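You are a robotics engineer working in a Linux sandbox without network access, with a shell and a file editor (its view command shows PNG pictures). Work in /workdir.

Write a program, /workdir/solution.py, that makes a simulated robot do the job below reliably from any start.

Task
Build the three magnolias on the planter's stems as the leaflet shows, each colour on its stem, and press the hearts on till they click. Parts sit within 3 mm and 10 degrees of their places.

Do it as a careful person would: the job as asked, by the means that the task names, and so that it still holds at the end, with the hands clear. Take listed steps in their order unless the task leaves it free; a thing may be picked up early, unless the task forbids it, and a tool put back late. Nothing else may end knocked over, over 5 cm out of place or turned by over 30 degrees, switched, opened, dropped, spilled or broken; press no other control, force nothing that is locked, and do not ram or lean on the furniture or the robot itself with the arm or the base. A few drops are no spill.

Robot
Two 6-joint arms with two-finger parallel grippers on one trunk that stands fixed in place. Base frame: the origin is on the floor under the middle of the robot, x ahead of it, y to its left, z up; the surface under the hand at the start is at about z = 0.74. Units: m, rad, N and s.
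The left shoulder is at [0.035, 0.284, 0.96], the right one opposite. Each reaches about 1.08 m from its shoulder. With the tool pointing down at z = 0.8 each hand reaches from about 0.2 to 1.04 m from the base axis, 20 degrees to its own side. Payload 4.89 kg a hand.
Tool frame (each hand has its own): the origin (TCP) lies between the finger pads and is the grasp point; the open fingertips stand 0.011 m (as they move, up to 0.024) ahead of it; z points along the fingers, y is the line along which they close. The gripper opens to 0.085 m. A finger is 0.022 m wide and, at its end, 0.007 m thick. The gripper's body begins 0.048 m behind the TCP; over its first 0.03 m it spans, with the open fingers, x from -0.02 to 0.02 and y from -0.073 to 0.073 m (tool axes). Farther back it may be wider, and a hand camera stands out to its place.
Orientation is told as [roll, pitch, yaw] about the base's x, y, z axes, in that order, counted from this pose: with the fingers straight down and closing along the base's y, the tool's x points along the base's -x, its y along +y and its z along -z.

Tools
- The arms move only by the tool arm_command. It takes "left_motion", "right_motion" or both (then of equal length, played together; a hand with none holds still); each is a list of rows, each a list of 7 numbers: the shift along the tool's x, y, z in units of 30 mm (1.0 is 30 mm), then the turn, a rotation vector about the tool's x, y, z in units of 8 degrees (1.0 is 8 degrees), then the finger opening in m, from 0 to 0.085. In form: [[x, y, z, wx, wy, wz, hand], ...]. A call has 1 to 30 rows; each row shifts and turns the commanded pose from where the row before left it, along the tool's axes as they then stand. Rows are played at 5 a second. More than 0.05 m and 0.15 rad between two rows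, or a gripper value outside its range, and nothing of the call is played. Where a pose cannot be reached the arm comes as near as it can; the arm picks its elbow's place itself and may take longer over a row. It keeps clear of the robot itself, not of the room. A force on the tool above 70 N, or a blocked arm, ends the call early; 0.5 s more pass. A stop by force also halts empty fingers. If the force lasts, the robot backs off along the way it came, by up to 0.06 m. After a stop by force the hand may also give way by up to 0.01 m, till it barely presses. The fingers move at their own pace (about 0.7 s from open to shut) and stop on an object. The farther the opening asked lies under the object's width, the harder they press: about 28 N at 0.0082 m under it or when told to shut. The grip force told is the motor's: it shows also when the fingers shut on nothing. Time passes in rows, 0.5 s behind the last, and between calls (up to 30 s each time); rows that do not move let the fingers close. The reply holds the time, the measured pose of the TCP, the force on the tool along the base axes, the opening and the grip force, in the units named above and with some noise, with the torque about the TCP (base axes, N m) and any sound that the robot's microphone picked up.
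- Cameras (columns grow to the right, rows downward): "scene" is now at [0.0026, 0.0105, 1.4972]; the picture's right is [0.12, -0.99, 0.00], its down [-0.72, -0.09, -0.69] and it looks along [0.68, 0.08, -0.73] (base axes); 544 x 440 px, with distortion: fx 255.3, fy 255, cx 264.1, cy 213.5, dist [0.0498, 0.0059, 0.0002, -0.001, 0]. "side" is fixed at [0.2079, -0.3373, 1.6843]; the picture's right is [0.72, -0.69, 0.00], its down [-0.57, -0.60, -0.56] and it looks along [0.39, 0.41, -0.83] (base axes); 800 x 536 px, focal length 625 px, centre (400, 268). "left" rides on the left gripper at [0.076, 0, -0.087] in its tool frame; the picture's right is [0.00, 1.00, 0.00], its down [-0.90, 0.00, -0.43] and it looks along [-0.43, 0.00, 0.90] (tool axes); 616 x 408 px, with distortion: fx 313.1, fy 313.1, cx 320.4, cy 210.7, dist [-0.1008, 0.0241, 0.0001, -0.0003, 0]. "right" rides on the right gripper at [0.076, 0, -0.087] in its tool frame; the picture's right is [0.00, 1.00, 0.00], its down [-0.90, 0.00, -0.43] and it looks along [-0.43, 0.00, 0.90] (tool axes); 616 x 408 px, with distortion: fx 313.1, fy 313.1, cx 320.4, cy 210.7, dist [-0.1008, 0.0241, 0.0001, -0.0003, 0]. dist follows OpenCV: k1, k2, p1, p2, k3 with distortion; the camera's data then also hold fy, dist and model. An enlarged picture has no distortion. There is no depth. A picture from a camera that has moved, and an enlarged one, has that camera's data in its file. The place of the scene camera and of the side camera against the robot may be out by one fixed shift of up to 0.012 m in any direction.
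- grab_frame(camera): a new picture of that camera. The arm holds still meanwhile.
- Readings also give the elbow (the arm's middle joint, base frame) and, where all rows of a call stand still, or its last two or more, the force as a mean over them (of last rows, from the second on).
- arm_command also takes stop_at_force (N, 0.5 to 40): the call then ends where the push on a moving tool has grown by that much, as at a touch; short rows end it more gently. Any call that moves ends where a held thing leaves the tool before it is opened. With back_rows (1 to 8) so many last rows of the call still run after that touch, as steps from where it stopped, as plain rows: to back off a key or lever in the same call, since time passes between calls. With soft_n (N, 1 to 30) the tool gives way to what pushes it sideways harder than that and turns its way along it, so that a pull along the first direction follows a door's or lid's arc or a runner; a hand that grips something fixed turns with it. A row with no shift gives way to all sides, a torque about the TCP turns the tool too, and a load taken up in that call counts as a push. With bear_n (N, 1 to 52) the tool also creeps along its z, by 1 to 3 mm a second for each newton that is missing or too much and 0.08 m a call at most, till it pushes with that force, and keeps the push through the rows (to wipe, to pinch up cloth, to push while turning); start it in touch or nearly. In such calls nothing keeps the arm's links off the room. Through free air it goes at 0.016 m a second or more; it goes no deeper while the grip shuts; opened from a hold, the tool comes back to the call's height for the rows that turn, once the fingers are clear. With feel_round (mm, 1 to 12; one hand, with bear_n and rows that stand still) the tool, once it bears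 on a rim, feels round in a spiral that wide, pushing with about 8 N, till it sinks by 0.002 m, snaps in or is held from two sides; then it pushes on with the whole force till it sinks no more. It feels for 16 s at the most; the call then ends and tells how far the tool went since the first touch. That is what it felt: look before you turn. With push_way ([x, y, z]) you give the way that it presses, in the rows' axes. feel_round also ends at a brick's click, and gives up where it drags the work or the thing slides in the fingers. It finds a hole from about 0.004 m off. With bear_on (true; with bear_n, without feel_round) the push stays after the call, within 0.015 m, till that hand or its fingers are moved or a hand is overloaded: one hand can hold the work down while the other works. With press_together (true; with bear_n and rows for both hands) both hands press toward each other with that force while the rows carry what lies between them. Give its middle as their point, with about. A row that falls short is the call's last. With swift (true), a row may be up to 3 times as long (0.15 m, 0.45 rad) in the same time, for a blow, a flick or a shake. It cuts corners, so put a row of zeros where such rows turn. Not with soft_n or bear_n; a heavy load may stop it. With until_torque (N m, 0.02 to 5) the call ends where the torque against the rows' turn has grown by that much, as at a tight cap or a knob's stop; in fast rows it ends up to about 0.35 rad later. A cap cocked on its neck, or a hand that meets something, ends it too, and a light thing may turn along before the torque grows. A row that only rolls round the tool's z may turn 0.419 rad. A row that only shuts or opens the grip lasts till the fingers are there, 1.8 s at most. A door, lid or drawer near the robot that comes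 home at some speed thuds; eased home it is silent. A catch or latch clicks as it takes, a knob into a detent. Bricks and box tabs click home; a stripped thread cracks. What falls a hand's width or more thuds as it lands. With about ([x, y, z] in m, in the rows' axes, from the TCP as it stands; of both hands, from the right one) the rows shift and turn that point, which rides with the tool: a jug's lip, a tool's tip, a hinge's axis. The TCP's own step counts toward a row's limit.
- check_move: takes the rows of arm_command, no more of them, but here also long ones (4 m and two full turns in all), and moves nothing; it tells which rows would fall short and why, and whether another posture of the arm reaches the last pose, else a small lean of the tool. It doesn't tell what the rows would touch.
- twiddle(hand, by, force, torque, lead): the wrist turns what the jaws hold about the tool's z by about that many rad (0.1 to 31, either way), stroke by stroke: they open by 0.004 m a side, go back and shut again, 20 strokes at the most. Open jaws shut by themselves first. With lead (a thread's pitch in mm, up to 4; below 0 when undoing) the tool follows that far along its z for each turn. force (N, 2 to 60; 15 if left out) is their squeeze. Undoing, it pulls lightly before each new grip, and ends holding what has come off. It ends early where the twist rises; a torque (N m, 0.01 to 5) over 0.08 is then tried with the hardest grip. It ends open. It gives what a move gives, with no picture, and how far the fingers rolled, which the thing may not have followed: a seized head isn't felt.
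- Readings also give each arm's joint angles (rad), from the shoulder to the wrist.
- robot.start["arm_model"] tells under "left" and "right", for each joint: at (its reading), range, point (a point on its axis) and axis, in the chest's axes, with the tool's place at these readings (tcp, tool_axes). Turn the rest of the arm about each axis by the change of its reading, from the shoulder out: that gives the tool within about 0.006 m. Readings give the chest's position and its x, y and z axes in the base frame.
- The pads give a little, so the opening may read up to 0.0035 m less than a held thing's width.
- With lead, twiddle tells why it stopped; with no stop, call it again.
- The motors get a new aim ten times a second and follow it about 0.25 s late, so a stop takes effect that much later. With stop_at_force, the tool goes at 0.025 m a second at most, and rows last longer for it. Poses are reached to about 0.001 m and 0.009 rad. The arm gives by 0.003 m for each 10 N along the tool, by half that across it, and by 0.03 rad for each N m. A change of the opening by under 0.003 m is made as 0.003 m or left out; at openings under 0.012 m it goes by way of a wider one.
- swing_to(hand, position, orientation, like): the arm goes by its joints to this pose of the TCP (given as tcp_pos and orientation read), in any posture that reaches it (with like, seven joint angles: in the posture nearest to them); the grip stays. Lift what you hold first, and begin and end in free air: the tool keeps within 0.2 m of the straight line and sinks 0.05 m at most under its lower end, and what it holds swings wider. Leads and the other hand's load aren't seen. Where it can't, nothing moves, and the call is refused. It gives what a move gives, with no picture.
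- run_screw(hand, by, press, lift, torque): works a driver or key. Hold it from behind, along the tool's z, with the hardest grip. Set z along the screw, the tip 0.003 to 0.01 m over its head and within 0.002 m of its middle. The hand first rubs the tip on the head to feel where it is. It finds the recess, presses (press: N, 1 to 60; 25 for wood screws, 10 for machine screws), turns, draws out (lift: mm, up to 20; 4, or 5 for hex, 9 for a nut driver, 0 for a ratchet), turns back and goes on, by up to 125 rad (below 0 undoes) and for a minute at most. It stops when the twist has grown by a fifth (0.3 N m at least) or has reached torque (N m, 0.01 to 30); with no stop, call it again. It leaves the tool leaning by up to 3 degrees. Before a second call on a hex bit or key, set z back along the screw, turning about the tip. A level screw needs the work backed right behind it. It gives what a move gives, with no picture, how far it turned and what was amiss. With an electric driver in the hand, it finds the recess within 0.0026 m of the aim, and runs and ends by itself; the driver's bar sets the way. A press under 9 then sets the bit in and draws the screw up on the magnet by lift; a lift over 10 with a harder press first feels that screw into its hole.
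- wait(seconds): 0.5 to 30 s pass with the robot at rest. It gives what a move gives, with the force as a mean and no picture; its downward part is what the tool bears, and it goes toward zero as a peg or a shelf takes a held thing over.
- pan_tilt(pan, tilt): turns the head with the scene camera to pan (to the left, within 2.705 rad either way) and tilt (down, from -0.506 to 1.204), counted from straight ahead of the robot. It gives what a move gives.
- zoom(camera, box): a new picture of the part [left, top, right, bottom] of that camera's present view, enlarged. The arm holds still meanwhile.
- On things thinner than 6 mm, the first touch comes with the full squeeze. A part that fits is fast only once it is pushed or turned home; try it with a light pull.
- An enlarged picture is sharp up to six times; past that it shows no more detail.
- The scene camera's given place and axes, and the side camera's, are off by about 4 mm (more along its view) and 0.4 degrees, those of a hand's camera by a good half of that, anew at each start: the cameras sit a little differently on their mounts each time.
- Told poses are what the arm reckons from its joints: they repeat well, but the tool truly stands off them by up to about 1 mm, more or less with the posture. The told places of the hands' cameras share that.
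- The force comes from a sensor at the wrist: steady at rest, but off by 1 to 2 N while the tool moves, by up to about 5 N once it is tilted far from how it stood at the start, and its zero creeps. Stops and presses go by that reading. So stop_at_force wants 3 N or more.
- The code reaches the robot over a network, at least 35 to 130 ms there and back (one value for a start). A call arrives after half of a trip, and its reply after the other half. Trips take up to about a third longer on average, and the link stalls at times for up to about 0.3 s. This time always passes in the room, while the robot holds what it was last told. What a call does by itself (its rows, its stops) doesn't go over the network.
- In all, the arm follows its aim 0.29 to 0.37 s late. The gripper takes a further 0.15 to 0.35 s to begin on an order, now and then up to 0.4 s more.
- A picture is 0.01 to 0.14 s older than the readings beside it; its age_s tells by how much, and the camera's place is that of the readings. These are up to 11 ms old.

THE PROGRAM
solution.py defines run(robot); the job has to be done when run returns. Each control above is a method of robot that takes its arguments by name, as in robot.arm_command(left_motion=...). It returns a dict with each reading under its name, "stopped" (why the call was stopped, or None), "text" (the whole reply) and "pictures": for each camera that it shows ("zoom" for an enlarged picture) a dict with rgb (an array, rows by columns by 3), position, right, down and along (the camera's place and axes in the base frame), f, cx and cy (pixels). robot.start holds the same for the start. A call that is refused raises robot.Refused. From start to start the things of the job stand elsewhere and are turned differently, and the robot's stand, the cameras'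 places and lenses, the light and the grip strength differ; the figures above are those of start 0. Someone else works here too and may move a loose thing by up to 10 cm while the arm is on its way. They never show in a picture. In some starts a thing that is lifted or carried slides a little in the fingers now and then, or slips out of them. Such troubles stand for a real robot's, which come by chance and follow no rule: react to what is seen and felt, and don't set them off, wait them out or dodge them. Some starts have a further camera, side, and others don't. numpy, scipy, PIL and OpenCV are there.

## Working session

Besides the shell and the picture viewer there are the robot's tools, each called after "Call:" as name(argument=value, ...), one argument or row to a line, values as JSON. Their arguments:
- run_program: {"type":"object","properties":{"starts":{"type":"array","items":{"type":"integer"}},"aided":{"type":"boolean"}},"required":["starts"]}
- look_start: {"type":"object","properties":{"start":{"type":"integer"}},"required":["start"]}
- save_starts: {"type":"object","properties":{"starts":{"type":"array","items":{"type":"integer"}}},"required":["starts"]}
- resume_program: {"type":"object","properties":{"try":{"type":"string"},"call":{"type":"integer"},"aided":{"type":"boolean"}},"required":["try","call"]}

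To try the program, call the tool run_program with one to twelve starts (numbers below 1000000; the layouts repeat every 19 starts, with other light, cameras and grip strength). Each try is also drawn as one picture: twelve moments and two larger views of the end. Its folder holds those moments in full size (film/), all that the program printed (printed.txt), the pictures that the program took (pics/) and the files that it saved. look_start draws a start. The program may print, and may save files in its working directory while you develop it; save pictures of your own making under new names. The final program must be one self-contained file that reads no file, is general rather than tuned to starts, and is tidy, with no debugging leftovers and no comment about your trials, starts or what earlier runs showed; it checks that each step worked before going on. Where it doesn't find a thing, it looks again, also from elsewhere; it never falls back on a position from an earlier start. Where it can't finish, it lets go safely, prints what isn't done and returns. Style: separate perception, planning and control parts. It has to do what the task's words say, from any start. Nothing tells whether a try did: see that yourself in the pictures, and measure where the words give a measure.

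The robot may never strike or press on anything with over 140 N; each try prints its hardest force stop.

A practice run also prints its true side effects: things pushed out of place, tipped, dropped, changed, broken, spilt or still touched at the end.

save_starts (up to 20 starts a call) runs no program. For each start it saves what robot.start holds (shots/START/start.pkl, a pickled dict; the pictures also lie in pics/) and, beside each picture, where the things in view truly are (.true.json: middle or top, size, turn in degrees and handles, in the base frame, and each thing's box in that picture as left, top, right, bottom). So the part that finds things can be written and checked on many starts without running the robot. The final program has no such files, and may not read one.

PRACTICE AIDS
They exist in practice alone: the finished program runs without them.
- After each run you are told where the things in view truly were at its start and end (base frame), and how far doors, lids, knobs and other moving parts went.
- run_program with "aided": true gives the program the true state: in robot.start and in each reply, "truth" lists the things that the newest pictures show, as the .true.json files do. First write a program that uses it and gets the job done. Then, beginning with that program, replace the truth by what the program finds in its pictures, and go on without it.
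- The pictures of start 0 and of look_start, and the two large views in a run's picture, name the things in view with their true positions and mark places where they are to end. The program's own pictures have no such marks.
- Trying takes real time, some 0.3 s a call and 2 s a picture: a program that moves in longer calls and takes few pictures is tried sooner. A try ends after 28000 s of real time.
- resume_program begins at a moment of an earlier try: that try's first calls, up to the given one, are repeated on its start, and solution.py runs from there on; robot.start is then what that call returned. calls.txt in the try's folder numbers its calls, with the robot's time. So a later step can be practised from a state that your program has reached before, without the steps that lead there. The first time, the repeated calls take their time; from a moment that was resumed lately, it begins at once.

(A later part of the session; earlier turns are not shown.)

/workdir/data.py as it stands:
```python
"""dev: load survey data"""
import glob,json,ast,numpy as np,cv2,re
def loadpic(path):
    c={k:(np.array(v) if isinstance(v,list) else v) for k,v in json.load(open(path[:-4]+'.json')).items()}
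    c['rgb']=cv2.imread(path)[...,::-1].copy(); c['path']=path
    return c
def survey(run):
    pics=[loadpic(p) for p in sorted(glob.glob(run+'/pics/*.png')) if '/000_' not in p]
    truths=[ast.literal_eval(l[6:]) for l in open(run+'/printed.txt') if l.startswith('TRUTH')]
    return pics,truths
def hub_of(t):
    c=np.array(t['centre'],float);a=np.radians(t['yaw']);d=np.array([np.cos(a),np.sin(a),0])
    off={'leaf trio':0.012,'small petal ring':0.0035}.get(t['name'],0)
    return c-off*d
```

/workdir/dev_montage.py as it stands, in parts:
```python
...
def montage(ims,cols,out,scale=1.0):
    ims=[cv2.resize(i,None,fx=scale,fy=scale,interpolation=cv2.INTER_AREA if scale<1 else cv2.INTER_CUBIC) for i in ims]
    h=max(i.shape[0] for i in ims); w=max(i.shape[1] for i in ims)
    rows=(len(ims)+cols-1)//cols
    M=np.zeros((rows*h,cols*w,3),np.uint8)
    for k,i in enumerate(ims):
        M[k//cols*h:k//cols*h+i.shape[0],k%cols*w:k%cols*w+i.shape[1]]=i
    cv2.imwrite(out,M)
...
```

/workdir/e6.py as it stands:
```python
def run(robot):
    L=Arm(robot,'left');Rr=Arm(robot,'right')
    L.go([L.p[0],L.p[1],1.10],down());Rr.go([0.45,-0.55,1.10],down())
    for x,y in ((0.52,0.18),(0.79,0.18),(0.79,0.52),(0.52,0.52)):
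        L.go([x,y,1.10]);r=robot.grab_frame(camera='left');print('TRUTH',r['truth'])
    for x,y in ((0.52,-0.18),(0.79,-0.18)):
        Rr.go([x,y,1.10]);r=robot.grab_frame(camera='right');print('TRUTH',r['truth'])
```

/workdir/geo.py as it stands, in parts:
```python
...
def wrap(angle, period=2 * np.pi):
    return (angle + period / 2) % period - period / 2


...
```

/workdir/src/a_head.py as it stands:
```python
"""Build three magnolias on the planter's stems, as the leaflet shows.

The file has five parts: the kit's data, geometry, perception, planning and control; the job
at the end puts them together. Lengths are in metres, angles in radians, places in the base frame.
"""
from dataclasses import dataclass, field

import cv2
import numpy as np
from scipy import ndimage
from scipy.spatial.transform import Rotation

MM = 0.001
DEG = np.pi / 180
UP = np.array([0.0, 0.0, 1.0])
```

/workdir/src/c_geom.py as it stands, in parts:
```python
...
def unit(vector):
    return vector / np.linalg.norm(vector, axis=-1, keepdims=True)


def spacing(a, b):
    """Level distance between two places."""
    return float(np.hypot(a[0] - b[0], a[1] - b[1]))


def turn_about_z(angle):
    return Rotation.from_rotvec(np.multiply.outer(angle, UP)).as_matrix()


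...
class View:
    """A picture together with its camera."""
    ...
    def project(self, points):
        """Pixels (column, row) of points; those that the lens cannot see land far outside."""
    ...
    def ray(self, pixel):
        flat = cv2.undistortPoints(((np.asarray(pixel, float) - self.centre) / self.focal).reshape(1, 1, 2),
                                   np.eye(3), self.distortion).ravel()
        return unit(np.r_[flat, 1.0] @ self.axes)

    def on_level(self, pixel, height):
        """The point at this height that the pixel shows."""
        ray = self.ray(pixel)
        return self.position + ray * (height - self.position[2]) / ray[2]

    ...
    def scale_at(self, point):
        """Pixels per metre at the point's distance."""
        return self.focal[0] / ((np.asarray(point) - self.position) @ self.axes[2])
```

View /workdir/v/a.png

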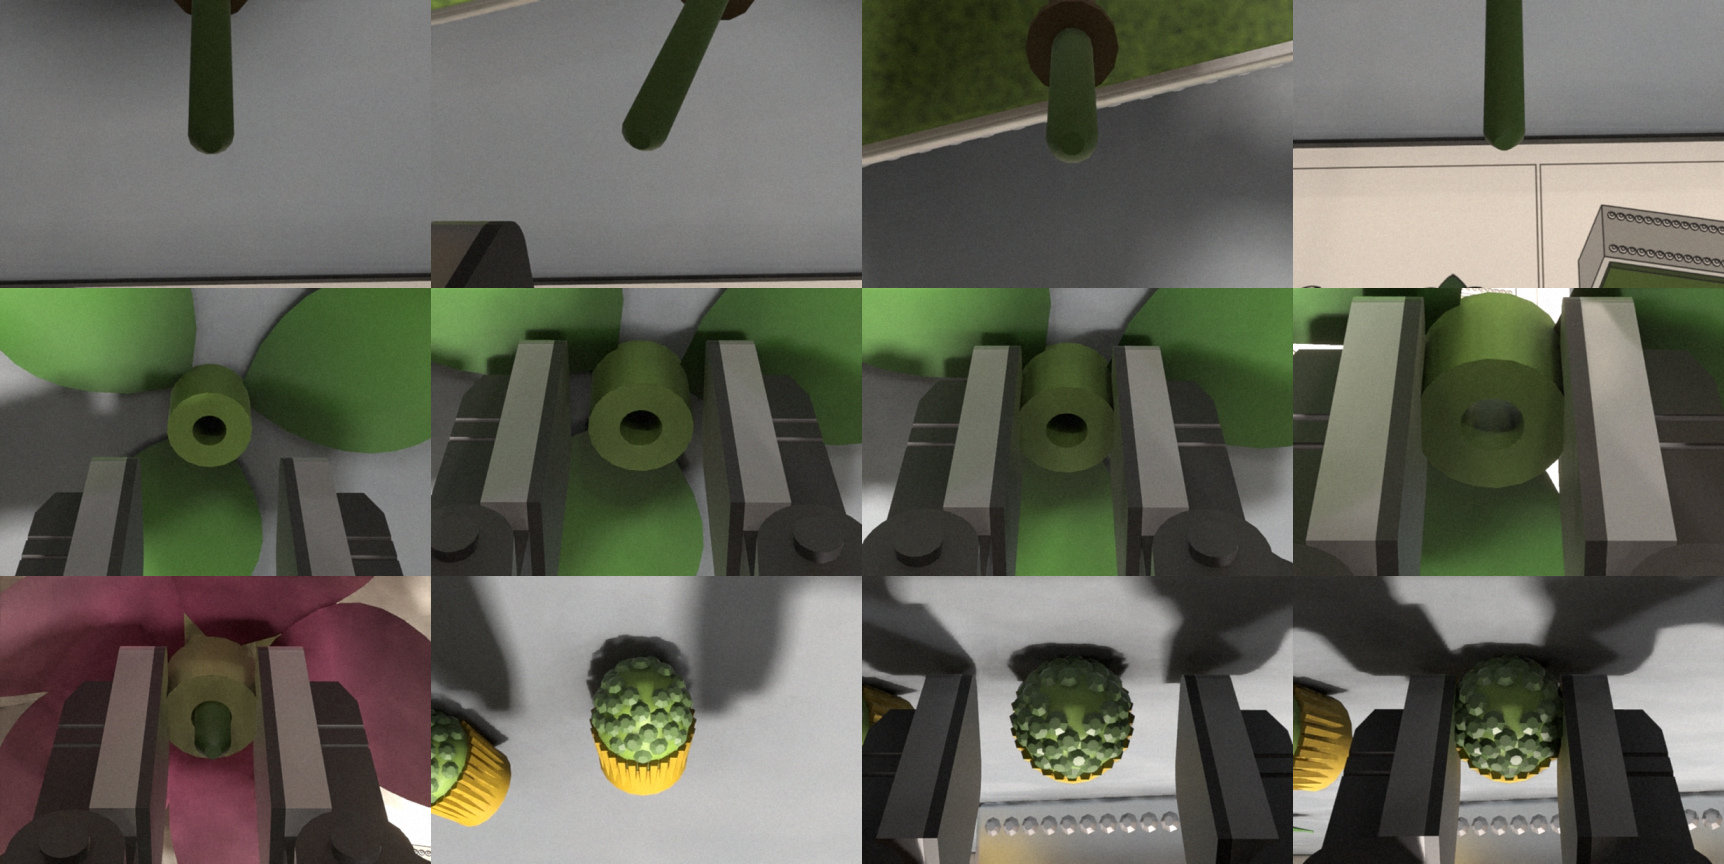

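```bash
cd /workdir; python - <<'E'
import json,glob
S=set()
for f in sorted(glob.glob('shots/*/pics/000_scene.true.json')):
    d=json.load(open(f)); L=d if isinstance(d,list) else d['things']
    S|={tuple(t['foot_top_z']) for t in L if t['name']=='mirrored planter'}
    H=[t for t in L if t['name']=='flower heart']
print(S,H[0], [t for t in L if 'leaflet' in t['name']][:1])
E
cat > src/b_kit.py <<'E'


# ======================================================================================
# The kit, and the plan on its leaflet
# ======================================================================================
# A part's frame has its origin in the middle of the part's foot, z along the bore and x along a
# petal. The planter's frame has x along the row of stems, from the short one to the medium one.

TABLE = 0.74
PLANTER_SIZE = np.array([0.32, 0.08, 0.05])
GRASS_SIZE = np.array([0.308, 0.068, 0.045])
LEAFLET_WIDTH, LEAFLET_HEIGHT, LEAFLET_DEPTH, LEAFLET_LEAN = 0.42, 0.265, 0.195, 27 * DEG
PIN_LENGTH, PIN_RADIUS = 44 * MM, 2.5 * MM
HUB_HEIGHT, HUB_RADIUS, BORE_RADIUS = 12 * MM, 7.5 * MM, 2.9 * MM
CUP_HEIGHT = 12.5 * MM


@dataclass(frozen=True)
class Kind:
    """One of the four sorts of parts."""
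    name: str
    seat: float             # height of its foot over the stem's collar
    radius: float
    height: float
    finger_height: float    # how high over its foot the fingertips hold it
    opening: float          # how far the fingers stand open around it
    petals: int = 0
    petal: tuple = ()       # half width, skew, bluntness, rise and curl of a petal
    turns: tuple = (0, 0, 0)    # its turn against the planter on each stem, in degrees


LEAF = Kind("leaf trio", 0.0, 58.6 * MM, 12 * MM, 4.7 * MM, 21 * MM,
            3, (18.4 * MM, 0.95, 0.83, 6 * MM, 1), (30, 90, 150))
LARGE = Kind("large petal ring", 12 * MM, 53.2 * MM, 23 * MM, 5.5 * MM, 21 * MM,
             6, (20 * MM, 1.26, 0.52, 20 * MM, 2), (0, 10, 20))
SMALL = Kind("small petal ring", 24 * MM, 39.4 * MM, 29 * MM, 6.8 * MM, 20 * MM,
             5, (16 * MM, 1.3, 0.52, 26 * MM, 3), (30.5, 39.5, 48.5))
HEART = Kind("heart", 36 * MM, 8.1 * MM, 22 * MM, 5 * MM, 24 * MM)
STEPS = (LEAF, LARGE, SMALL, HEART)


@dataclass(frozen=True)
class Stem:
    index: int
    colour: str
    along: float            # its place along the planter
    collar: float           # height of its collar

    @property
    def top(self):
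        return self.collar + PIN_LENGTH


STEMS = (Stem(0, "pink", -0.125, TABLE + 0.10),
         Stem(1, "white", 0.0, TABLE + 0.17),
         Stem(2, "yellow", 0.125, TABLE + 0.13))


@dataclass(eq=False)
class Part:
    """A part as it was seen last."""
    kind: Kind
    colour: str
    foot: np.ndarray
    axes: np.ndarray
    match: float = 1.0      # how well the picture fitted it

    @property
    def upright(self):
        return self.axes[2, 2] > 0.7

    @property
    def middle(self):
        return self.foot + self.axes[:, 2] * self.kind.height / 2

    @property
    def turn(self):
        """Heading of a petal; for a part that lies on its side, of its top."""
        pointer = self.axes[:, 0 if self.upright else 2]
        return np.arctan2(pointer[1], pointer[0])


@dataclass(frozen=True)
class Site:
    """Where something stands on the table, and how it is turned."""
    x: float
    y: float
    turn: float

    def point(self, local):
        return np.asarray(local) @ turn_about_z(self.turn).T + (self.x, self.y, TABLE)

    def local(self, points):
        return (np.asarray(points) - (self.x, self.y, TABLE)) @ turn_about_z(self.turn)
E
cat > src/d_see.py <<'E'


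# ======================================================================================
# Perception: colours and shapes
# ======================================================================================

def sample(image, pixels):
    """The image's values at (column, row) places, interpolated; zero outside."""
    flat = pixels.reshape(-1, 2)
    values = ndimage.map_coordinates(image, (flat[:, 1], flat[:, 0]), order=1, prefilter=False)
    return values.reshape(pixels.shape[:-1])


def soften(mask, sigma=0.7):
    return cv2.GaussianBlur(mask.astype(np.float32), (0, 0), sigma)


def log_colours(rgb, sigma):
    """Red and blue against green, and green itself, all as logarithms."""
    logs = np.log(cv2.GaussianBlur(rgb.astype(np.float32), (0, 0), sigma) + 4)
    return logs[..., 0] - logs[..., 1], logs[..., 2] - logs[..., 1], logs[..., 1]


def table_colour(red, blue, light, usable):
    """The table is the bluest of the large, nearly grey surfaces in a picture."""
    edges = np.linspace(-0.35, 0.35, 71)
    counts = ndimage.gaussian_filter(np.histogram2d(red[usable], blue[usable], (edges, edges))[0], 1.2)
    peaks = np.argwhere((counts == ndimage.maximum_filter(counts, 5)) & (counts >= 0.2 * counts.max()))
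    tint = edges[peaks[np.argmax(peaks[:, 1] - peaks[:, 0])]] + 0.005
    table = usable & (np.hypot(red - tint[0], blue - tint[1]) < 0.03)
    return [np.median(channel[table]) if table.any() else 0.0 for channel in (red, blue, light)]


class Picture:
    """A view whose pixels are sorted by their tint against the table's, whatever the light."""

    def __init__(self, view, hand):
        self.view = view
        self.clear = np.ones(view.rgb.shape[:2], np.float32)
        for centre, radius in zip(*hand):
            if (centre - view.position) @ view.axes[2] > 1.5 * radius:
                pixel = tuple(int(v) for v in view.project(centre))
                cv2.circle(self.clear, pixel, int(1.1 * radius * view.scale_at(centre)), 0, -1)
        red, blue, light = log_colours(view.rgb, 0.8)
        usable = (self.clear > 0) & (light > np.log(40)) & (view.rgb.max(axis=2) < 245)
        red, blue, light = (c - t for c, t in zip((red, blue, light), table_colour(red, blue, light, usable)))
        strength, hue = np.hypot(red, blue), np.degrees(np.arctan2(blue, red))

        def tinted(least, first, last):
            return (strength > least) & (first < hue) & (hue < last)

        pale = (tinted(0.06, -100, -20) & (light > -0.7)) | (light > 0.36)
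        self.masks = {"table": (strength < 0.05) & (light > -1.5) & (light < 0.36),
                      "green": tinted(0.22, -145, -110), "grass": tinted(0.3, -110, -93),
                      "yellow": tinted(0.38, -88, -66), "pink": tinted(0.25, -2, 38),
                      "white": pale & (strength < 0.36),
                      "cup": tinted(0.3, -88, -50), "dome": tinted(0.2, -140, -88),
                      "stem": (light < -0.55) & (strength > 0.15)}
        self.masks["heart"] = self.masks["cup"] | self.masks["dome"]
        self.soft = {name: soften(mask) for name, mask in self.masks.items()}

    def hide(self, corners):
        """Marks what a convex thing with these corners covers."""
        ahead = (corners - self.view.position) @ self.view.axes[2] > 0.02
        if ahead.sum() > 2:
            hull = cv2.convexHull(self.view.project(corners[ahead]).astype(np.int32))
            cv2.fillConvexPoly(self.clear, hull, 0)

    def read(self, colour, points):
        """How much each point shows this colour, and whether it is in plain sight."""
        pixels = self.view.project(points)
        return sample(self.soft[colour], pixels), sample(self.clear, pixels)

    def contrast(self, colour, inner, outer):
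        """For pairs of points: how much more the inner ones show the colour, and which count."""
        (inside, seen), (outside, also_seen) = self.read(colour, inner), self.read(colour, outer)
        return inside - outside, seen * also_seen


def weighted(values, weights, least=1e-6):
    """Weighted mean along the last axis; it fades where the weights add up to less than least."""
    return np.sum(values * weights, -1) / np.maximum(np.sum(weights, -1), least)


def best_of(score, guesses):
    scores = np.concatenate([score(guesses[i:i + 500]) for i in range(0, len(guesses), 500)])
    return guesses[np.argmax(scores)], float(scores.max())


def grid(*ranges):
    return np.stack(np.meshgrid(*ranges, indexing="ij"), -1).reshape(-1, len(ranges))


def climb(score, start, steps, rounds=5):
    """Closes in on the best score by ever finer grids. The score takes many guesses at once."""
    pattern = grid(*[np.arange(-2, 3) if len(steps) < 4 else np.arange(-1, 2)] * len(steps))
    pattern = pattern[np.argsort(np.sum(pattern ** 2, 1), kind="stable")]
    best, value = np.asarray(start, float), 0.0
    for k in range(rounds):
        best, value = best_of(score, best + pattern * np.asarray(steps) * (0.5 if len(steps) < 4 else 0.75) ** k)
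    return best, value


def stood(points, sites, height=TABLE):
    """The points of a shape, set up at each of many sites (x, y, turn)."""
    origins = np.c_[sites[:, :2], np.full(len(sites), height)]
    return points @ turn_about_z(sites[:, 2]).transpose(0, 2, 1) + origins[:, None]


def petal_outline(kind, count=14):
    """Points on a ring's outer edge, with their level normals."""
    half_width, skew, bluntness, rise, curl = kind.petal
    t = np.linspace(0.12, 0.999, 400)
    edge = np.c_[6 * MM + (kind.radius - 6 * MM) * t, half_width * np.sin(np.pi * t ** skew) ** bluntness,
                 2 * MM + rise * t ** curl]
    overlapped = np.flatnonzero(np.arctan2(edge[:, 1], edge[:, 0]) > 0.88 * np.pi / kind.petals)
    edge = edge[overlapped.max(initial=0):]
    tangent = np.gradient(edge, axis=0)
    length = np.cumsum(np.linalg.norm(tangent[:, :2], axis=1))
    chosen = np.searchsorted(length, (np.arange(count) + 0.5) / count * length[-1])
    half = np.stack([edge, unit(np.cross(UP, tangent))])[:, chosen]
    petal = np.concatenate([half, half * (1, -1, 1)], axis=1)
    return np.concatenate([petal @ turn_about_z(2 * np.pi * k / kind.petals).T for k in range(kind.petals)], axis=1)


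def turned_solid(profile, count=32):
    """Points and normals of a solid of revolution; a profile row is height, radius, normal's slope."""
    rows = grid(np.arange(len(profile)), np.arange(count))
    height, radius, slope = np.array(profile, float)[rows[:, 0]].T
    outward = turn_about_z(2 * np.pi * (rows[:, 1] + rows[:, 0] % 2 / 2) / count)[:, :, 0]
    return (outward * radius[:, None] * MM + np.outer(height * MM, UP),
            outward * np.cos(slope * DEG)[:, None] + np.outer(np.sin(slope * DEG), UP))


OUTLINES = {kind: petal_outline(kind) for kind in (LEAF, LARGE, SMALL)}
HEART_SHAPE = turned_solid([(0, 3.5, -88), (0, 7, -80), (0, 7, -55), (0, 7, -30), (1, 7.1, -5), (4, 7.4, -5),
                            (7, 7.7, -5), (10, 8, -5), (13, 8, 0), (15, 7.7, 14), (17, 6.9, 28),
                            (19, 5.6, 43), (20.7, 3.8, 60), (21.7, 1.8, 77)], 24)
PIN_SHAPE = turned_solid([(-depth, 2.5, 0) for depth in (7, 6, 5, 4, 3, 2, 1.3)]
                         + [(-1.2, 2.5, 15), (-1.2, 2.5, 30), (-0.6, 1.95, 45), (0, 1.3, 60), (0, 1.3, 75)], 48)


def fit_ring(picture, kind, colour, near):
    """The ring of this kind and colour that best fits the picture near a place."""
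    edge, normal = OUTLINES[kind]
    inner, outer = (np.concatenate([edge + side * d * normal for d in (1.8 * MM, 4 * MM)]) for side in (-1, 1))

    def score(sites):
        contrast, seen = picture.contrast(colour, stood(inner, sites), stood(outer, sites))
        return weighted(contrast, seen, 0.7 * len(inner))

    shifts = np.arange(-10, 11, 5) * MM
    start, _ = best_of(score, grid(near[0] + shifts, near[1] + shifts, np.arange(0, 360 / kind.petals, 10) * DEG))
    (x, y, turn), match = climb(score, start, (2 * MM, 2 * MM, 3 * DEG), 4)
    return Part(kind, colour, np.array([x, y, TABLE]), turn_about_z(turn), match)


def heart_frames(sites, upright):
    """Feet and axes of hearts that stand or lie with their middles over the sites."""
    axes = turn_about_z(sites[:, 2])
    if not upright:
        axes = axes @ Rotation.from_rotvec([0, np.pi / 2, 0]).as_matrix()
    middles = np.c_[sites[:, :2], np.full(len(sites), TABLE + (HEART.height / 2 if upright else HEART.radius))]
    return middles - axes[:, :, 2] * HEART.height / 2, axes


def fit_heart(picture, near):
    """The heart, lying or standing, that best fits the picture near a place."""
    shape, normal = HEART_SHAPE
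    view = picture.view
    across = max(0.6 * MM, 1.5 / view.scale_at(near))
    is_cup = shape[:, 2] < CUP_HEIGHT - MM

    def score(sites, upright):
        feet, axes = heart_frames(sites, upright)
        points, normals = shape @ axes.transpose(0, 2, 1) + feet[:, None], normal @ axes.transpose(0, 2, 1)
        facing = np.sum(normals * unit(view.position - points), -1)
        contrast, seen = picture.contrast("heart", points - across * normals, points + across * normals)
        tint = np.where(is_cup, picture.read("cup", points)[0], picture.read("dome", points)[0])
        outline = np.exp(-(facing / 0.17) ** 2)
        return (weighted(contrast * seen, outline) + weighted(tint, np.maximum(facing - 0.2, 0))) / 2

    fits = []
    for upright, turns in ((False, np.arange(0, 360, 20) * DEG), (True, [0.0])):
        scorer = partial(score, upright=upright)
        shifts = np.arange(-2, 3, 2) * MM
        start, _ = best_of(scorer, grid(near[0] + shifts, near[1] + shifts, turns))
        site, match = climb(scorer, start, (MM, MM, 0 if upright else 7 * DEG), 4)
        feet, axes = heart_frames(site[None], upright)
        fits.append(Part(HEART, "heart", feet[0], axes[0], match))
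    return max(fits, key=lambda part: part.match)


def blobs(picture, colour, join):
    """The patches of a colour, each as its place on the table and the area that it covers."""
    view = picture.view
    mask = (picture.masks[colour] & (picture.clear > 0)).astype(np.uint8)
    mask = cv2.morphologyEx(mask, cv2.MORPH_OPEN, np.ones((3, 3), np.uint8))
    count, labels = cv2.connectedComponents(cv2.dilate(mask, np.ones((join, join), np.uint8)))
    for label, box in enumerate(ndimage.find_objects(labels), 1):
        rows, columns = np.nonzero((labels[box] == label) & (mask[box] > 0))
        pixel = columns.mean() + box[1].start, rows.mean() + box[0].start
        if view.ray(pixel)[2] < -0.45:
            place = view.on_level(pixel, TABLE + 0.01)
            yield place, len(rows) / view.scale_at(place) ** 2


def find_parts(picture, kinds=STEPS):
    """The loose parts of these kinds in a picture."""
    found = []
    view = picture.view
    join = int(0.014 * view.focal[0] / (view.position[2] - TABLE)) | 1
    for colour in ("green", "pink", "white", "yellow"):
        sorts = [kind for kind in ((LEAF,) if colour == "green" else (LARGE, SMALL)) if kind in kinds]
        for place, area in blobs(picture, colour, join if colour == "green" else 1) if sorts else ():
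            fits = [fit_ring(picture, kind, colour, place) for kind in sorts if 0.4 < area / kind.radius ** 2 < 5]
            found += sorted((fit for fit in fits if fit.match > 0.55), key=lambda fit: -fit.match)[:1]
    if HEART in kinds:
        for place, area in blobs(picture, "heart", 1):
            if 1.2e-4 < area < 7e-4 and all(spacing(place, ring.foot) > ring.kind.radius / 2 for ring in found):
                found += [fit for fit in [fit_heart(picture, place)] if fit.match > 0.62]
    return found
E
sed -i 's/^from dataclasses import dataclass, field/from dataclasses import dataclass, field\nfrom functools import partial/' src/a_head.py
cat > src/e0_body.py <<'E'


def hand_spheres(opening):
    """Centres, in the tool's frame, and radii of spheres that cover the hand and its camera."""
    half = opening / 2
    finger = [(0, half + 0.004, 0.013, 0.013), (0, half + 0.008, -0.006, 0.015), (0, half + 0.016, -0.028, 0.019),
              (0, 0.043 + half / 4, -0.056, 0.022)]
    body = [(0, 0, -0.08, 0.04), (0, 0, -0.11, 0.042), (0, 0, -0.145, 0.042), (0, 0, -0.19, 0.046),
            (0.08, 0, -0.097, 0.028), (0.045, 0, -0.115, 0.022), (-0.047, 0, -0.1, 0.028)]
    spheres = np.array(finger + [(x, -y, z, r) for x, y, z, r in finger] + body)
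    return spheres[:, :3], spheres[:, 3]
E
cat > t3.py <<'E'
from data import *
exec(''.join(open('src/'+f).read() for f in ('a_head.py','b_kit.py','c_geom.py','e0_body.py','d_see.py')))
import sys,time
def tool_of(V):
    CAMP=np.array([0.076,0,-0.087]);CAMR=np.array([[0,1,0],[-0.9023,0,-0.4312],[-0.4312,0,0.9023]]).T
    R=V.axes.T@CAMR.T; return V.position-R@CAMP,R
def picture(p,g=0.085):
    V=View(p);t,R=tool_of(V);c,r=hand_spheres(g);return Picture(V,(c@R.T+t,r))
PAL={'table':(120,70,40),'green':(0,160,0),'grass':(0,255,150),'yellow':(0,220,255),'pink':(200,0,255),'white':(255,255,255)}
def paint(P):
    im=np.zeros_like(P.view.rgb)
    for k,c in PAL.items(): im[P.masks[k]]=c
    im[P.clear==0]//=3
    return im
if __name__=='__main__':
    pics,T=survey('runs/008_start'+sys.argv[1]);ims=[]
    for p in pics:
        t0=time.time();P=picture(p);F=find_parts(P);im=paint(P)
        for f in F:
            u=P.view.project(f.middle).astype(int);cv2.circle(im,tuple(u),int(f.kind.radius*P.view.scale_at(f.middle))+3,(0,0,255),1)
        print(round(time.time()-t0,1),[(f.kind.name[:3],f.colour[:2],round(f.match,2)) for f in F])
        ims.append(im[::-1,::-1])
    from dev_montage import montage
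    montage([ims[i] for i in (2,1,5,3,0,4)],3,'v/a.png',0.9)
E
python t3.py 22
```

```text
{(0.74, 0.954)} {'name': 'flower heart', 'centre': [0.889, 0.14, 0.748], 'size': [0.016, 0.016, 0.022], 'yaw': 78.0, 'tilt': 90, 'foot_top_z': [0.74, 0.756]} []
2.3 [('lea', 'gr', 0.9), ('lea', 'gr', 0.87), ('sma', 'pi', 0.94), ('lar', 'pi', 0.86), ('lar', 'wh', 0.9), ('sma', 'wh', 0.63), ('sma', 'ye', 0.84), ('lar', 'ye', 0.74), ('hea', 'he', 0.91), ('hea', 'he', 0.89), ('hea', 'he', 0.66), ('hea', 'he', 0.67), ('hea', 'he', 0.79)]
2.7 [('lea', 'gr', 0.94), ('lea', 'gr', 0.93), ('sma', 'wh', 0.63), ('hea', 'he', 0.88), ('hea', 'he', 0.77), ('hea', 'he', 0.83), ('hea', 'he', 0.74), ('hea', 'he', 0.79)]
2.7 [('lea', 'gr', 0.95), ('lar', 'ye', 0.89), ('hea', 'he', 0.91), ('hea', 'he', 0.83), ('hea', 'he', 0.63), ('hea', 'he', 0.73), ('hea', 'he', 0.86)]
1.9 [('lea', 'gr', 0.91), ('lea', 'gr', 0.9), ('sma', 'pi', 0.8), ('lar', 'wh', 0.94), ('lar', 'ye', 0.82), ('hea', 'he', 0.91), ('hea', 'he', 0.67), ('hea', 'he', 0.91), ('hea', 'he', 0.69), ('hea', 'he', 0.83)]
1.7 [('lea', 'gr', 0.87), ('sma', 'pi', 0.79), ('lar', 'pi', 0.9), ('sma', 'wh', 0.8), ('sma', 'ye', 0.84), ('hea', 'he', 0.91)]
1.5 [('lea', 'gr', 0.93), ('sma', 'wh', 0.95), ('hea', 'he', 0.62), ('hea', 'he', 0.82)]
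```

View /workdir/v/a.png

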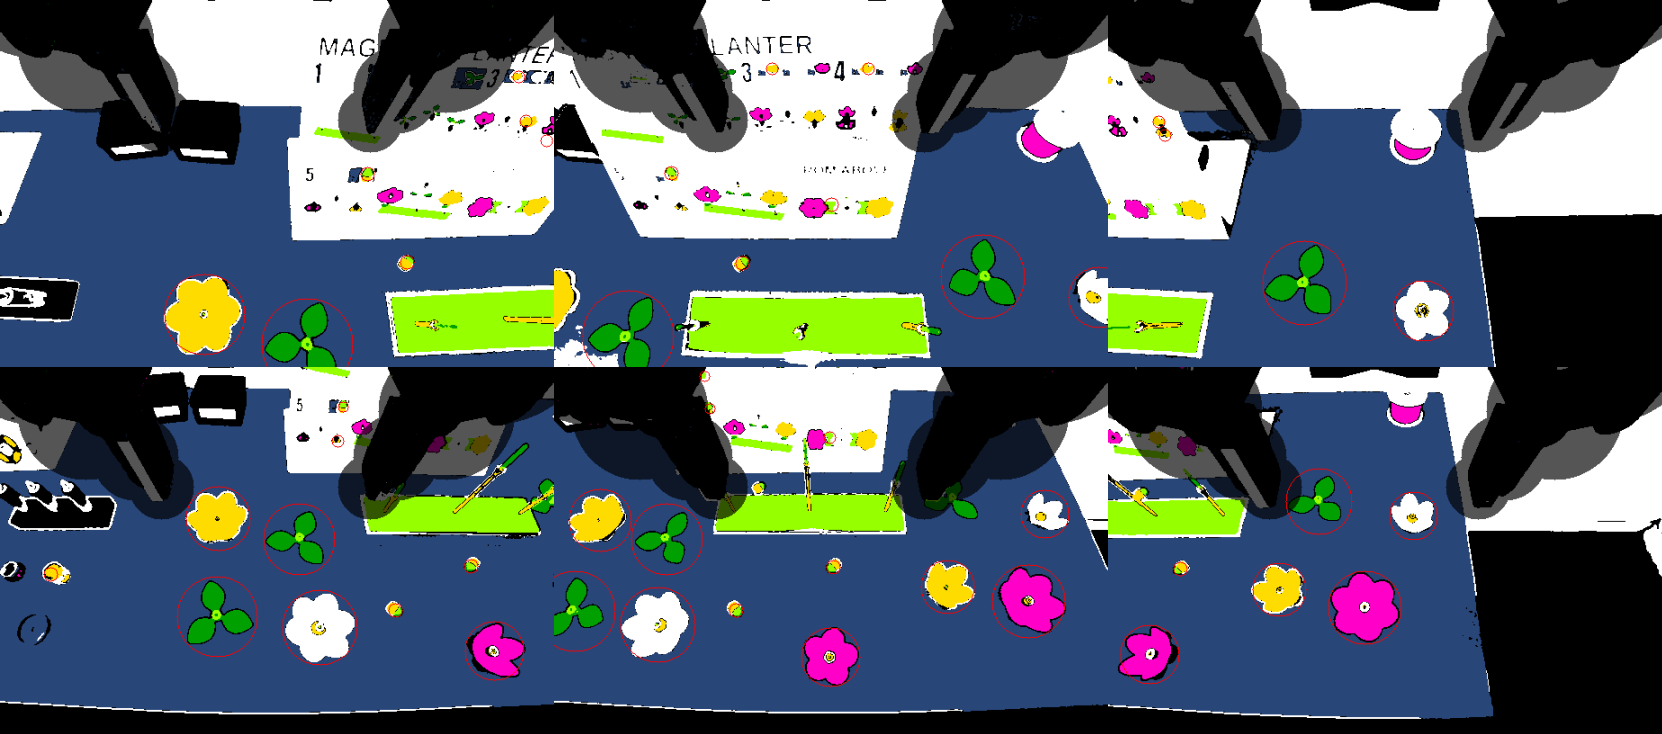

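```bash
cd /workdir; python - <<'E'
s=open('src/d_see.py').read()
s=s.replace('''        usable = (self.clear > 0) & (light > np.log(40)) & (view.rgb.max(axis=2) < 245)
''','''        burnt = view.rgb.max(axis=2) > 244
        usable = (self.clear > 0) & (light > np.log(40)) & ~burnt
''')
s=s.replace('''        pale = (tinted(0.06, -100, -20) & (light > -0.7)) | (light > 0.36)
        self.masks = {"table": (strength < 0.05) & (light > -1.5) & (light < 0.36),''','''        pale = (tinted(0.06, -100, -20) & (light > -0.7)) | ((light > 0.33) & (burnt | (red - blue > 0.045)))
        self.masks = {"table": (strength < 0.05) & (light > -1.5) & ~pale,''')
open('src/d_see.py','w').write(s)
E
cat > src/d_survey.py <<'E'


# ======================================================================================
# Perception: the whole table
# ======================================================================================

CELL = 0.01
CELLS = grid(np.arange(0.2, 1.35, CELL), np.arange(-0.8, 1.1, CELL)).reshape(-1, 190, 2)


def cells_at(height):
    return np.dstack([CELLS, np.full(CELLS.shape[:2], height)])


def box_corners(size):
    return grid([-0.5, 0.5], [-0.5, 0.5], [0.0, 1.0]) * size


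def leaflet_corners():
    """Its frame stands in the middle of the sheet's lower edge, with y pointing to the back."""
    section = [(0, 0), (LEAFLET_HEIGHT * np.tan(LEAFLET_LEAN), LEAFLET_HEIGHT), (LEAFLET_DEPTH, 0)]
    return np.array([(side * LEAFLET_WIDTH / 2, y, z) for side in (-1, 1) for y, z in section])


def contrast_in(pictures, colour, inner, outer, least):
    """How much more the inner points show a colour than the outer ones, over all pictures."""
    contrasts, seen = zip(*(picture.contrast(colour, inner, outer) for picture in pictures))
    return weighted(np.concatenate(contrasts, -1), np.concatenate(seen, -1), least)


def times_seen(pictures, colour, points):
    """In how many pictures each point shows a colour, and in how many it is in sight."""
    shown, seen = np.array([picture.read(colour, points) for picture in pictures]).transpose(1, 0, 2, 3)
    return np.sum((shown > 0.6) & (seen > 0.9), 0), np.sum(seen > 0.9, 0)


def fit_planter(pictures, start):
    """The site near start where the planter's grass fits the pictures best, and how well."""
    long, short = np.linspace(-0.48, 0.48, 25), np.linspace(-0.35, 0.35, 8)
    edge = np.r_[grid(long, [-0.5, 0.5], [1.0]), grid([-0.5, 0.5], short, [1.0])] * GRASS_SIZE
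    normal = np.r_[grid(0 * long, [-1, 1], [0]), grid([-1, 1], 0 * short, [0])]
    inner, outer = (np.concatenate([edge + side * d * normal for d in (2 * MM, 6 * MM)]) for side in (-1, 1))
    site, match = climb(lambda sites: contrast_in(pictures, "grass", stood(inner, sites), stood(outer, sites),
                                                  len(inner) / 2), start, (4 * MM, 4 * MM, 2 * DEG), 6)
    return Site(*site), match


def find_planter(pictures):
    """The planter, turned so that its stems have the heights that the pictures show, or None."""
    shown, seen = times_seen(pictures, "grass", cells_at(TABLE + GRASS_SIZE[2]))
    labels, count = ndimage.label(ndimage.binary_opening(shown > 0.4 * seen, np.ones((3, 3))))
    if count == 0:
        return None
    patch = CELLS[labels == 1 + np.argmax(np.bincount(labels.ravel())[1:])]
    length = np.linalg.eigh(np.cov(patch.T))[1][:, 1]
    site, match = fit_planter(pictures, (*patch.mean(0), np.arctan2(length[1], length[0])))
    if match < 0.4:
        return None
    short, _, medium = STEMS
    heights = np.linspace(short.top + 4 * MM, medium.top - 4 * MM, 8) - TABLE

    def medium_pin_shown(turned):
        total = 0.0
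        for picture in pictures:
            pin = turned.point(grid([medium.along], [0.0], heights))
            aside = unit(np.cross(pin - picture.view.position, UP))[:, None] * MM
            shown = [picture.read("green", pin[:, None] + aside * np.arange(a, b)[:, None])[0].max(1)
                     for a, b in ((-4, 5), (-14, -8), (9, 15))]
            total += np.sum(np.maximum(shown[0] - np.maximum(shown[1], shown[2]), 0))
        return total

    return max((site, Site(site.x, site.y, wrap(site.turn + np.pi))), key=medium_pin_shown)


def find_leaflet(pictures, planter):
    """The leaflet's stand nearest to the planter, found where its sheet meets the table, or None."""
    lower = grid(np.linspace(-0.48, 0.48, 20) * LEAFLET_WIDTH, [0.0], [0.0])
    up_sheet = np.array([0, np.tan(LEAFLET_LEAN), 1])
    sides = np.array([(side * LEAFLET_WIDTH / 2, 0, 0) + up_sheet * z
                      for side in (-1, 1) for z in np.linspace(0.01, 0.08, 6)])
    inward = np.r_[np.tile(unit(up_sheet), (len(lower), 1)), -np.sign(sides) * (1, 0, 0)]
    outward = np.r_[np.tile((0, -1, 0), (len(lower), 1)), -inward[len(lower):]]
    edge = np.r_[lower, sides]

    def score(sites, offsets):
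        inner, outer = (stood(np.concatenate([edge + d * way for d in offsets]), sites) for way in (inward, outward))
        readings = [(p.read("white", inner), p.read("table", outer)) for p in pictures]
        agree = np.concatenate([paper[0] * table[0] for paper, table in readings], -1)
        seen = np.concatenate([paper[1] * table[1] for paper, table in readings], -1)
        return weighted(agree, seen, inner.shape[1])

    guesses = grid(planter.x + np.arange(0.04, 0.42, 0.015), planter.y + np.arange(-0.2, 0.21, 0.025),
                   np.arange(-115, -64, 5) * DEG)
    start, _ = best_of(partial(score, offsets=[12 * MM]), guesses)
    site, match = climb(partial(score, offsets=np.array([2, 5, 12]) * MM), start, (5 * MM, 10 * MM, 2 * DEG))
    return Site(*site) if match > 0.3 else None


def merged(parts):
    """One part for each place where some were seen: the one that fitted best."""
    kept = []
    for part in sorted(parts, key=lambda part: (part.kind is HEART, -part.match)):
        if all(spacing(part.middle, other.middle) > 0.6 * max(part.kind.radius, other.kind.radius) + 8 * MM
               for other in kept):
            kept.append(part)
    return kept


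@dataclass
class Scene:
    """What is known of the table."""
    planter: Site
    leaflet: Site
    parts: list = field(default_factory=list)       # the loose ones
    built: set = field(default_factory=set)         # (kind, stem) of the others
    usable: np.ndarray = None       # cells where the table is bare but for loose parts
    clutter: np.ndarray = None      # for each cell, how high unknown things may stand there

    def mask_fixtures(self, picture):
        """Keeps the printed and the mirrored parts, and the built ones, out of the search."""
        picture.hide(self.planter.point(box_corners(PLANTER_SIZE + (4 * MM, 4 * MM, 0))))
        if self.leaflet:
            picture.hide(self.leaflet.point(leaflet_corners()))
        circle = turn_about_z(np.arange(12) * 30 * DEG)[:, :, 0]
        for kind, stem in self.built:
            foot = self.seat(kind, stem)
            picture.hide(np.r_[foot + circle * kind.radius, foot + circle * kind.radius + UP * kind.height])
        return picture

    def seat(self, kind, stem):
        """Where the foot of a part belongs on a stem."""
        return self.planter.point((stem.along, 0, stem.collar + kind.seat - TABLE))

    def turn_on(self, kind, stem):
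        return self.planter.turn + kind.turns[stem.index] * DEG

    def map_table(self, pictures):
        """Finds the bare table, and bounds the height of whatever else stands on it."""
        cells = cells_at(TABLE)
        bare = times_seen(pictures, "table", cells)[0] > 0
        for part in self.parts:
            bare |= np.linalg.norm(CELLS - part.middle[:2], axis=2) < part.kind.radius + 0.02
        labels, _ = ndimage.label(ndimage.binary_opening(bare, np.ones((2, 2))))
        self.usable = labels == 1 + np.argmax(np.bincount(labels.ravel(), minlength=2)[1:])
        top = np.zeros(bare.shape, np.uint8)
        cv2.fillConvexPoly(top, cv2.convexHull(np.argwhere(self.usable)[:, ::-1].astype(np.int32)), 1)
        known = np.all(abs(self.planter.local(cells)[..., :2]) < PLANTER_SIZE[:2] / 2 + 0.05, axis=-1)
        if self.leaflet:
            x, y = self.leaflet.local(cells)[..., :2].transpose(2, 0, 1)
            known |= (abs(x) < LEAFLET_WIDTH / 2 + 0.02) & (y > -0.02)
        standing = ndimage.binary_opening(ndimage.binary_erosion(top, iterations=2) & ~bare & ~known, np.ones((2, 2)))
        self.clutter = np.zeros(bare.shape)
        for height in np.arange(0.02, 0.16 if self.leaflet else 0.3, 0.02):
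            self.clutter[standing] = height
            standing &= times_seen(pictures, "table", cells_at(TABLE + height))[0] == 0
E
cat > t4.py <<'E'
from t3 import *
exec(open('src/d_survey.py').read())
def do(run):
    pics,T=survey(run);T=T[0];t0=time.time()
    Ps=[picture(p) for p in pics]
    pl=find_planter(Ps);t1=time.time();lf=find_leaflet(Ps,pl);t2=time.time()
    S=Scene(pl,lf);clear=[P.clear.copy() for P in Ps]
    S.parts=merged([f for P in Ps for f in find_parts(S.mask_fixtures(P))]);t3=time.time()
    S.map_table(Ps)
    e=np.array([pl.x,pl.y])-T[0]['centre'][:2]
    out=f"{run[-2:]} planter {np.round(e*1000,1)} {np.degrees(wrap(pl.turn-T[0]['yaw']*DEG)):.1f} leaflet {lf and np.round([lf.x-pl.x,lf.y-pl.y,lf.turn/DEG],3)} n={len(S.parts)} t {t1-t0:.1f} {t2-t1:.1f} {t3-t2:.1f}"
    worst=[0,0,0,1,1]
    for i,t in enumerate(T[1:]):
        h=hub_of(t);f=min(S.parts,key=lambda f:spacing(f.middle,h));d=spacing(f.middle,h)
        col='heart' if i>8 else 'green' if i%3==0 else ('pink','white','yellow')[i//3]
        if d>0.01 or f.colour!=col or f.kind.name not in t['name'] or (i>8 and f.upright): out+=f"\n   MISS {t['name']} {col} {t['centre']} d={d:.3f} {f.kind.name} {f.colour} {f.match:.2f}";continue
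        a=abs(wrap(f.turn-t['yaw']*DEG,2*np.pi/max(f.kind.petals,1)))/DEG
        worst[0]=max(worst[0],d*1000);worst[1+(i>8)]=max(worst[1+(i>8)],a);worst[3+(i>8)]=min(worst[3+(i>8)],f.match)
    for f in S.parts:
        if min(spacing(f.middle,hub_of(t)) for t in T[1:])>0.01: out+=f"\n   EXTRA {f.kind.name} {f.colour} {np.round(f.middle,3)} {f.match:.2f}"
    print(out.split('\n')[0],np.round(worst,2),*out.split('\n')[1:],sep=' ' )
    im=np.zeros((*S.usable.shape,3),np.uint8);im[S.usable]=(120,70,40);im[S.clutter>0]=(S.clutter[S.clutter>0,None]*(0,1500,0)+(0,0,255)).astype(int)
    im=cv2.resize(im,None,fx=3,fy=3,interpolation=cv2.INTER_NEAREST)
    px=lambda p:((np.asarray(p)[...,1::-1]-CELLS[0,0,::-1])/CELL*3+1).astype(np.int32)
    for f in S.parts: cv2.circle(im,tuple(px(f.middle)),int(f.kind.radius*300),PAL.get(f.colour,(0,255,255)),1)
    cv2.polylines(im,[cv2.convexHull(px(pl.point(box_corners(PLANTER_SIZE))))],True,(0,255,0))
    if lf:cv2.polylines(im,[cv2.convexHull(px(lf.point(leaflet_corners())))],True,(255,255,255))
    return S,im[::-1,::-1]
if __name__=='__main__':
    import pickle
    R=[do(r) for r in sorted(glob.glob('runs/008_start*'))]
    from dev_montage import montage
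    montage([r[1] for r in R],3,'v/a.png',0.9)
E
python t4.py
```

```text
20 planter [ 0.1 -1. ] 0.3 leaflet [  0.096   0.097 -92.25 ] n=16 t 0.4 0.3 11.6 [4.   1.13 2.   0.86 0.9 ]    EXTRA heart heart [0.757 0.837 0.748] 0.70    EXTRA heart heart [0.823 0.383 0.748] 0.70    EXTRA heart heart [0.757 0.998 0.748] 0.67    EXTRA heart heart [0.923 0.155 0.751] 0.62
21 planter [ 0.1 -4.7] 0.4 leaflet [  0.095  -0.087 -84.75 ] n=14 t 0.3 0.3 7.7 [5.14 1.13 4.25 0.86 0.9 ]    EXTRA heart heart [0.702 0.958 0.748] 0.67    EXTRA heart heart [0.971 1.151 0.748] 0.65
22 planter [ 3.2 -3.4] -0.2 leaflet [ 1.25e-01  7.10e-02 -9.00e+01] n=13 t 0.3 0.3 6.1 [7.64 0.5  3.38 0.84 0.91]    EXTRA heart heart [0.597 0.892 0.748] 0.67
23 planter [-0.4 -3.4] 0.5 leaflet [ 9.8000e-02  7.1000e-02 -9.3375e+01] n=14 t 0.3 0.3 7.9 [4.47 0.88 2.12 0.84 0.91]    EXTRA heart heart [ 0.774 -0.058  0.748] 0.71    EXTRA heart heart [0.652 0.893 0.748] 0.62
24 planter [6.4 1.8] -0.7 leaflet [ 8.400e-02 -3.300e-02 -8.875e+01] n=12 t 0.3 0.3 9.1 [5.11 0.75 3.5  0.86 0.9 ]
25 planter [ 0.3 -2.8] 0.2 leaflet [ 1.2400e-01  6.7000e-02 -8.8625e+01] n=15 t 0.3 0.3 9.2 [5.4  0.75 3.13 0.88 0.91]    EXTRA heart heart [0.902 1.091 0.748] 0.80    EXTRA heart heart [1.135 1.081 0.748] 0.73    EXTRA heart heart [0.653 0.885 0.748] 0.67
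26 planter [ 0.6 -1.7] 0.0 leaflet [ 2.5e-01  6.6e-02 -9.2e+01] n=15 t 0.3 0.3 7.2 [3.49 0.62 1.5  0.86 0.87]    EXTRA heart heart [0.592 0.951 0.748] 0.68    EXTRA heart heart [0.855 0.977 0.748] 0.64    EXTRA heart heart [0.713 0.27  0.751] 0.62
27 planter [-1.8 -3.4] -0.4 leaflet [ 1.3700e-01 -5.0000e-02 -9.4375e+01] n=16 t 0.3 0.3 9.8 [4.86 0.88 7.63 0.69 0.9 ]    EXTRA heart heart [0.904 1.098 0.748] 0.85    EXTRA heart heart [1.137 1.087 0.748] 0.74    EXTRA heart heart [0.648 0.451 0.751] 0.66    EXTRA heart heart [0.653 0.894 0.748] 0.64
28 planter [ 4.2 -1.7] -0.7 leaflet [  0.14    0.111 -94.5  ] n=13 t 0.3 0.3 8.8 [3.23 0.88 2.87 0.77 0.9 ]    EXTRA heart heart [0.711 0.892 0.748] 0.70
29 planter [ 2.9 -3.3] -0.1 leaflet [ 1.0600e-01  1.4000e-02 -9.3125e+01] n=15 t 0.3 0.3 9.3 [3.76 0.75 4.62 0.87 0.9 ]    EXTRA heart heart [0.758 1.052 0.748] 0.71    EXTRA heart heart [0.758 0.892 0.748] 0.71    EXTRA heart heart [0.848 1.009 0.748] 0.67
30 planter [ 2.9 -3.2] 0.0 leaflet [ 1.7800e-01 -3.0000e-03 -9.8375e+01] n=15 t 0.3 0.3 7.0 [3.24 0.87 1.63 0.86 0.9 ]    EXTRA heart heart [0.859 0.97  0.748] 0.70    EXTRA heart heart [0.605 0.94  0.748] 0.67    EXTRA heart heart [0.784 0.069 0.751] 0.63
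31 planter [ 3.  -1.2] -0.1 leaflet [ 1.3300e-01 -8.1000e-02 -8.8375e+01] n=14 t 0.3 0.3 8.5 [4.26 1.   3.88 0.84 0.9 ]    EXTRA heart heart [ 0.745 -0.045  0.748] 0.72    EXTRA heart heart [0.657 0.896 0.748] 0.63
```

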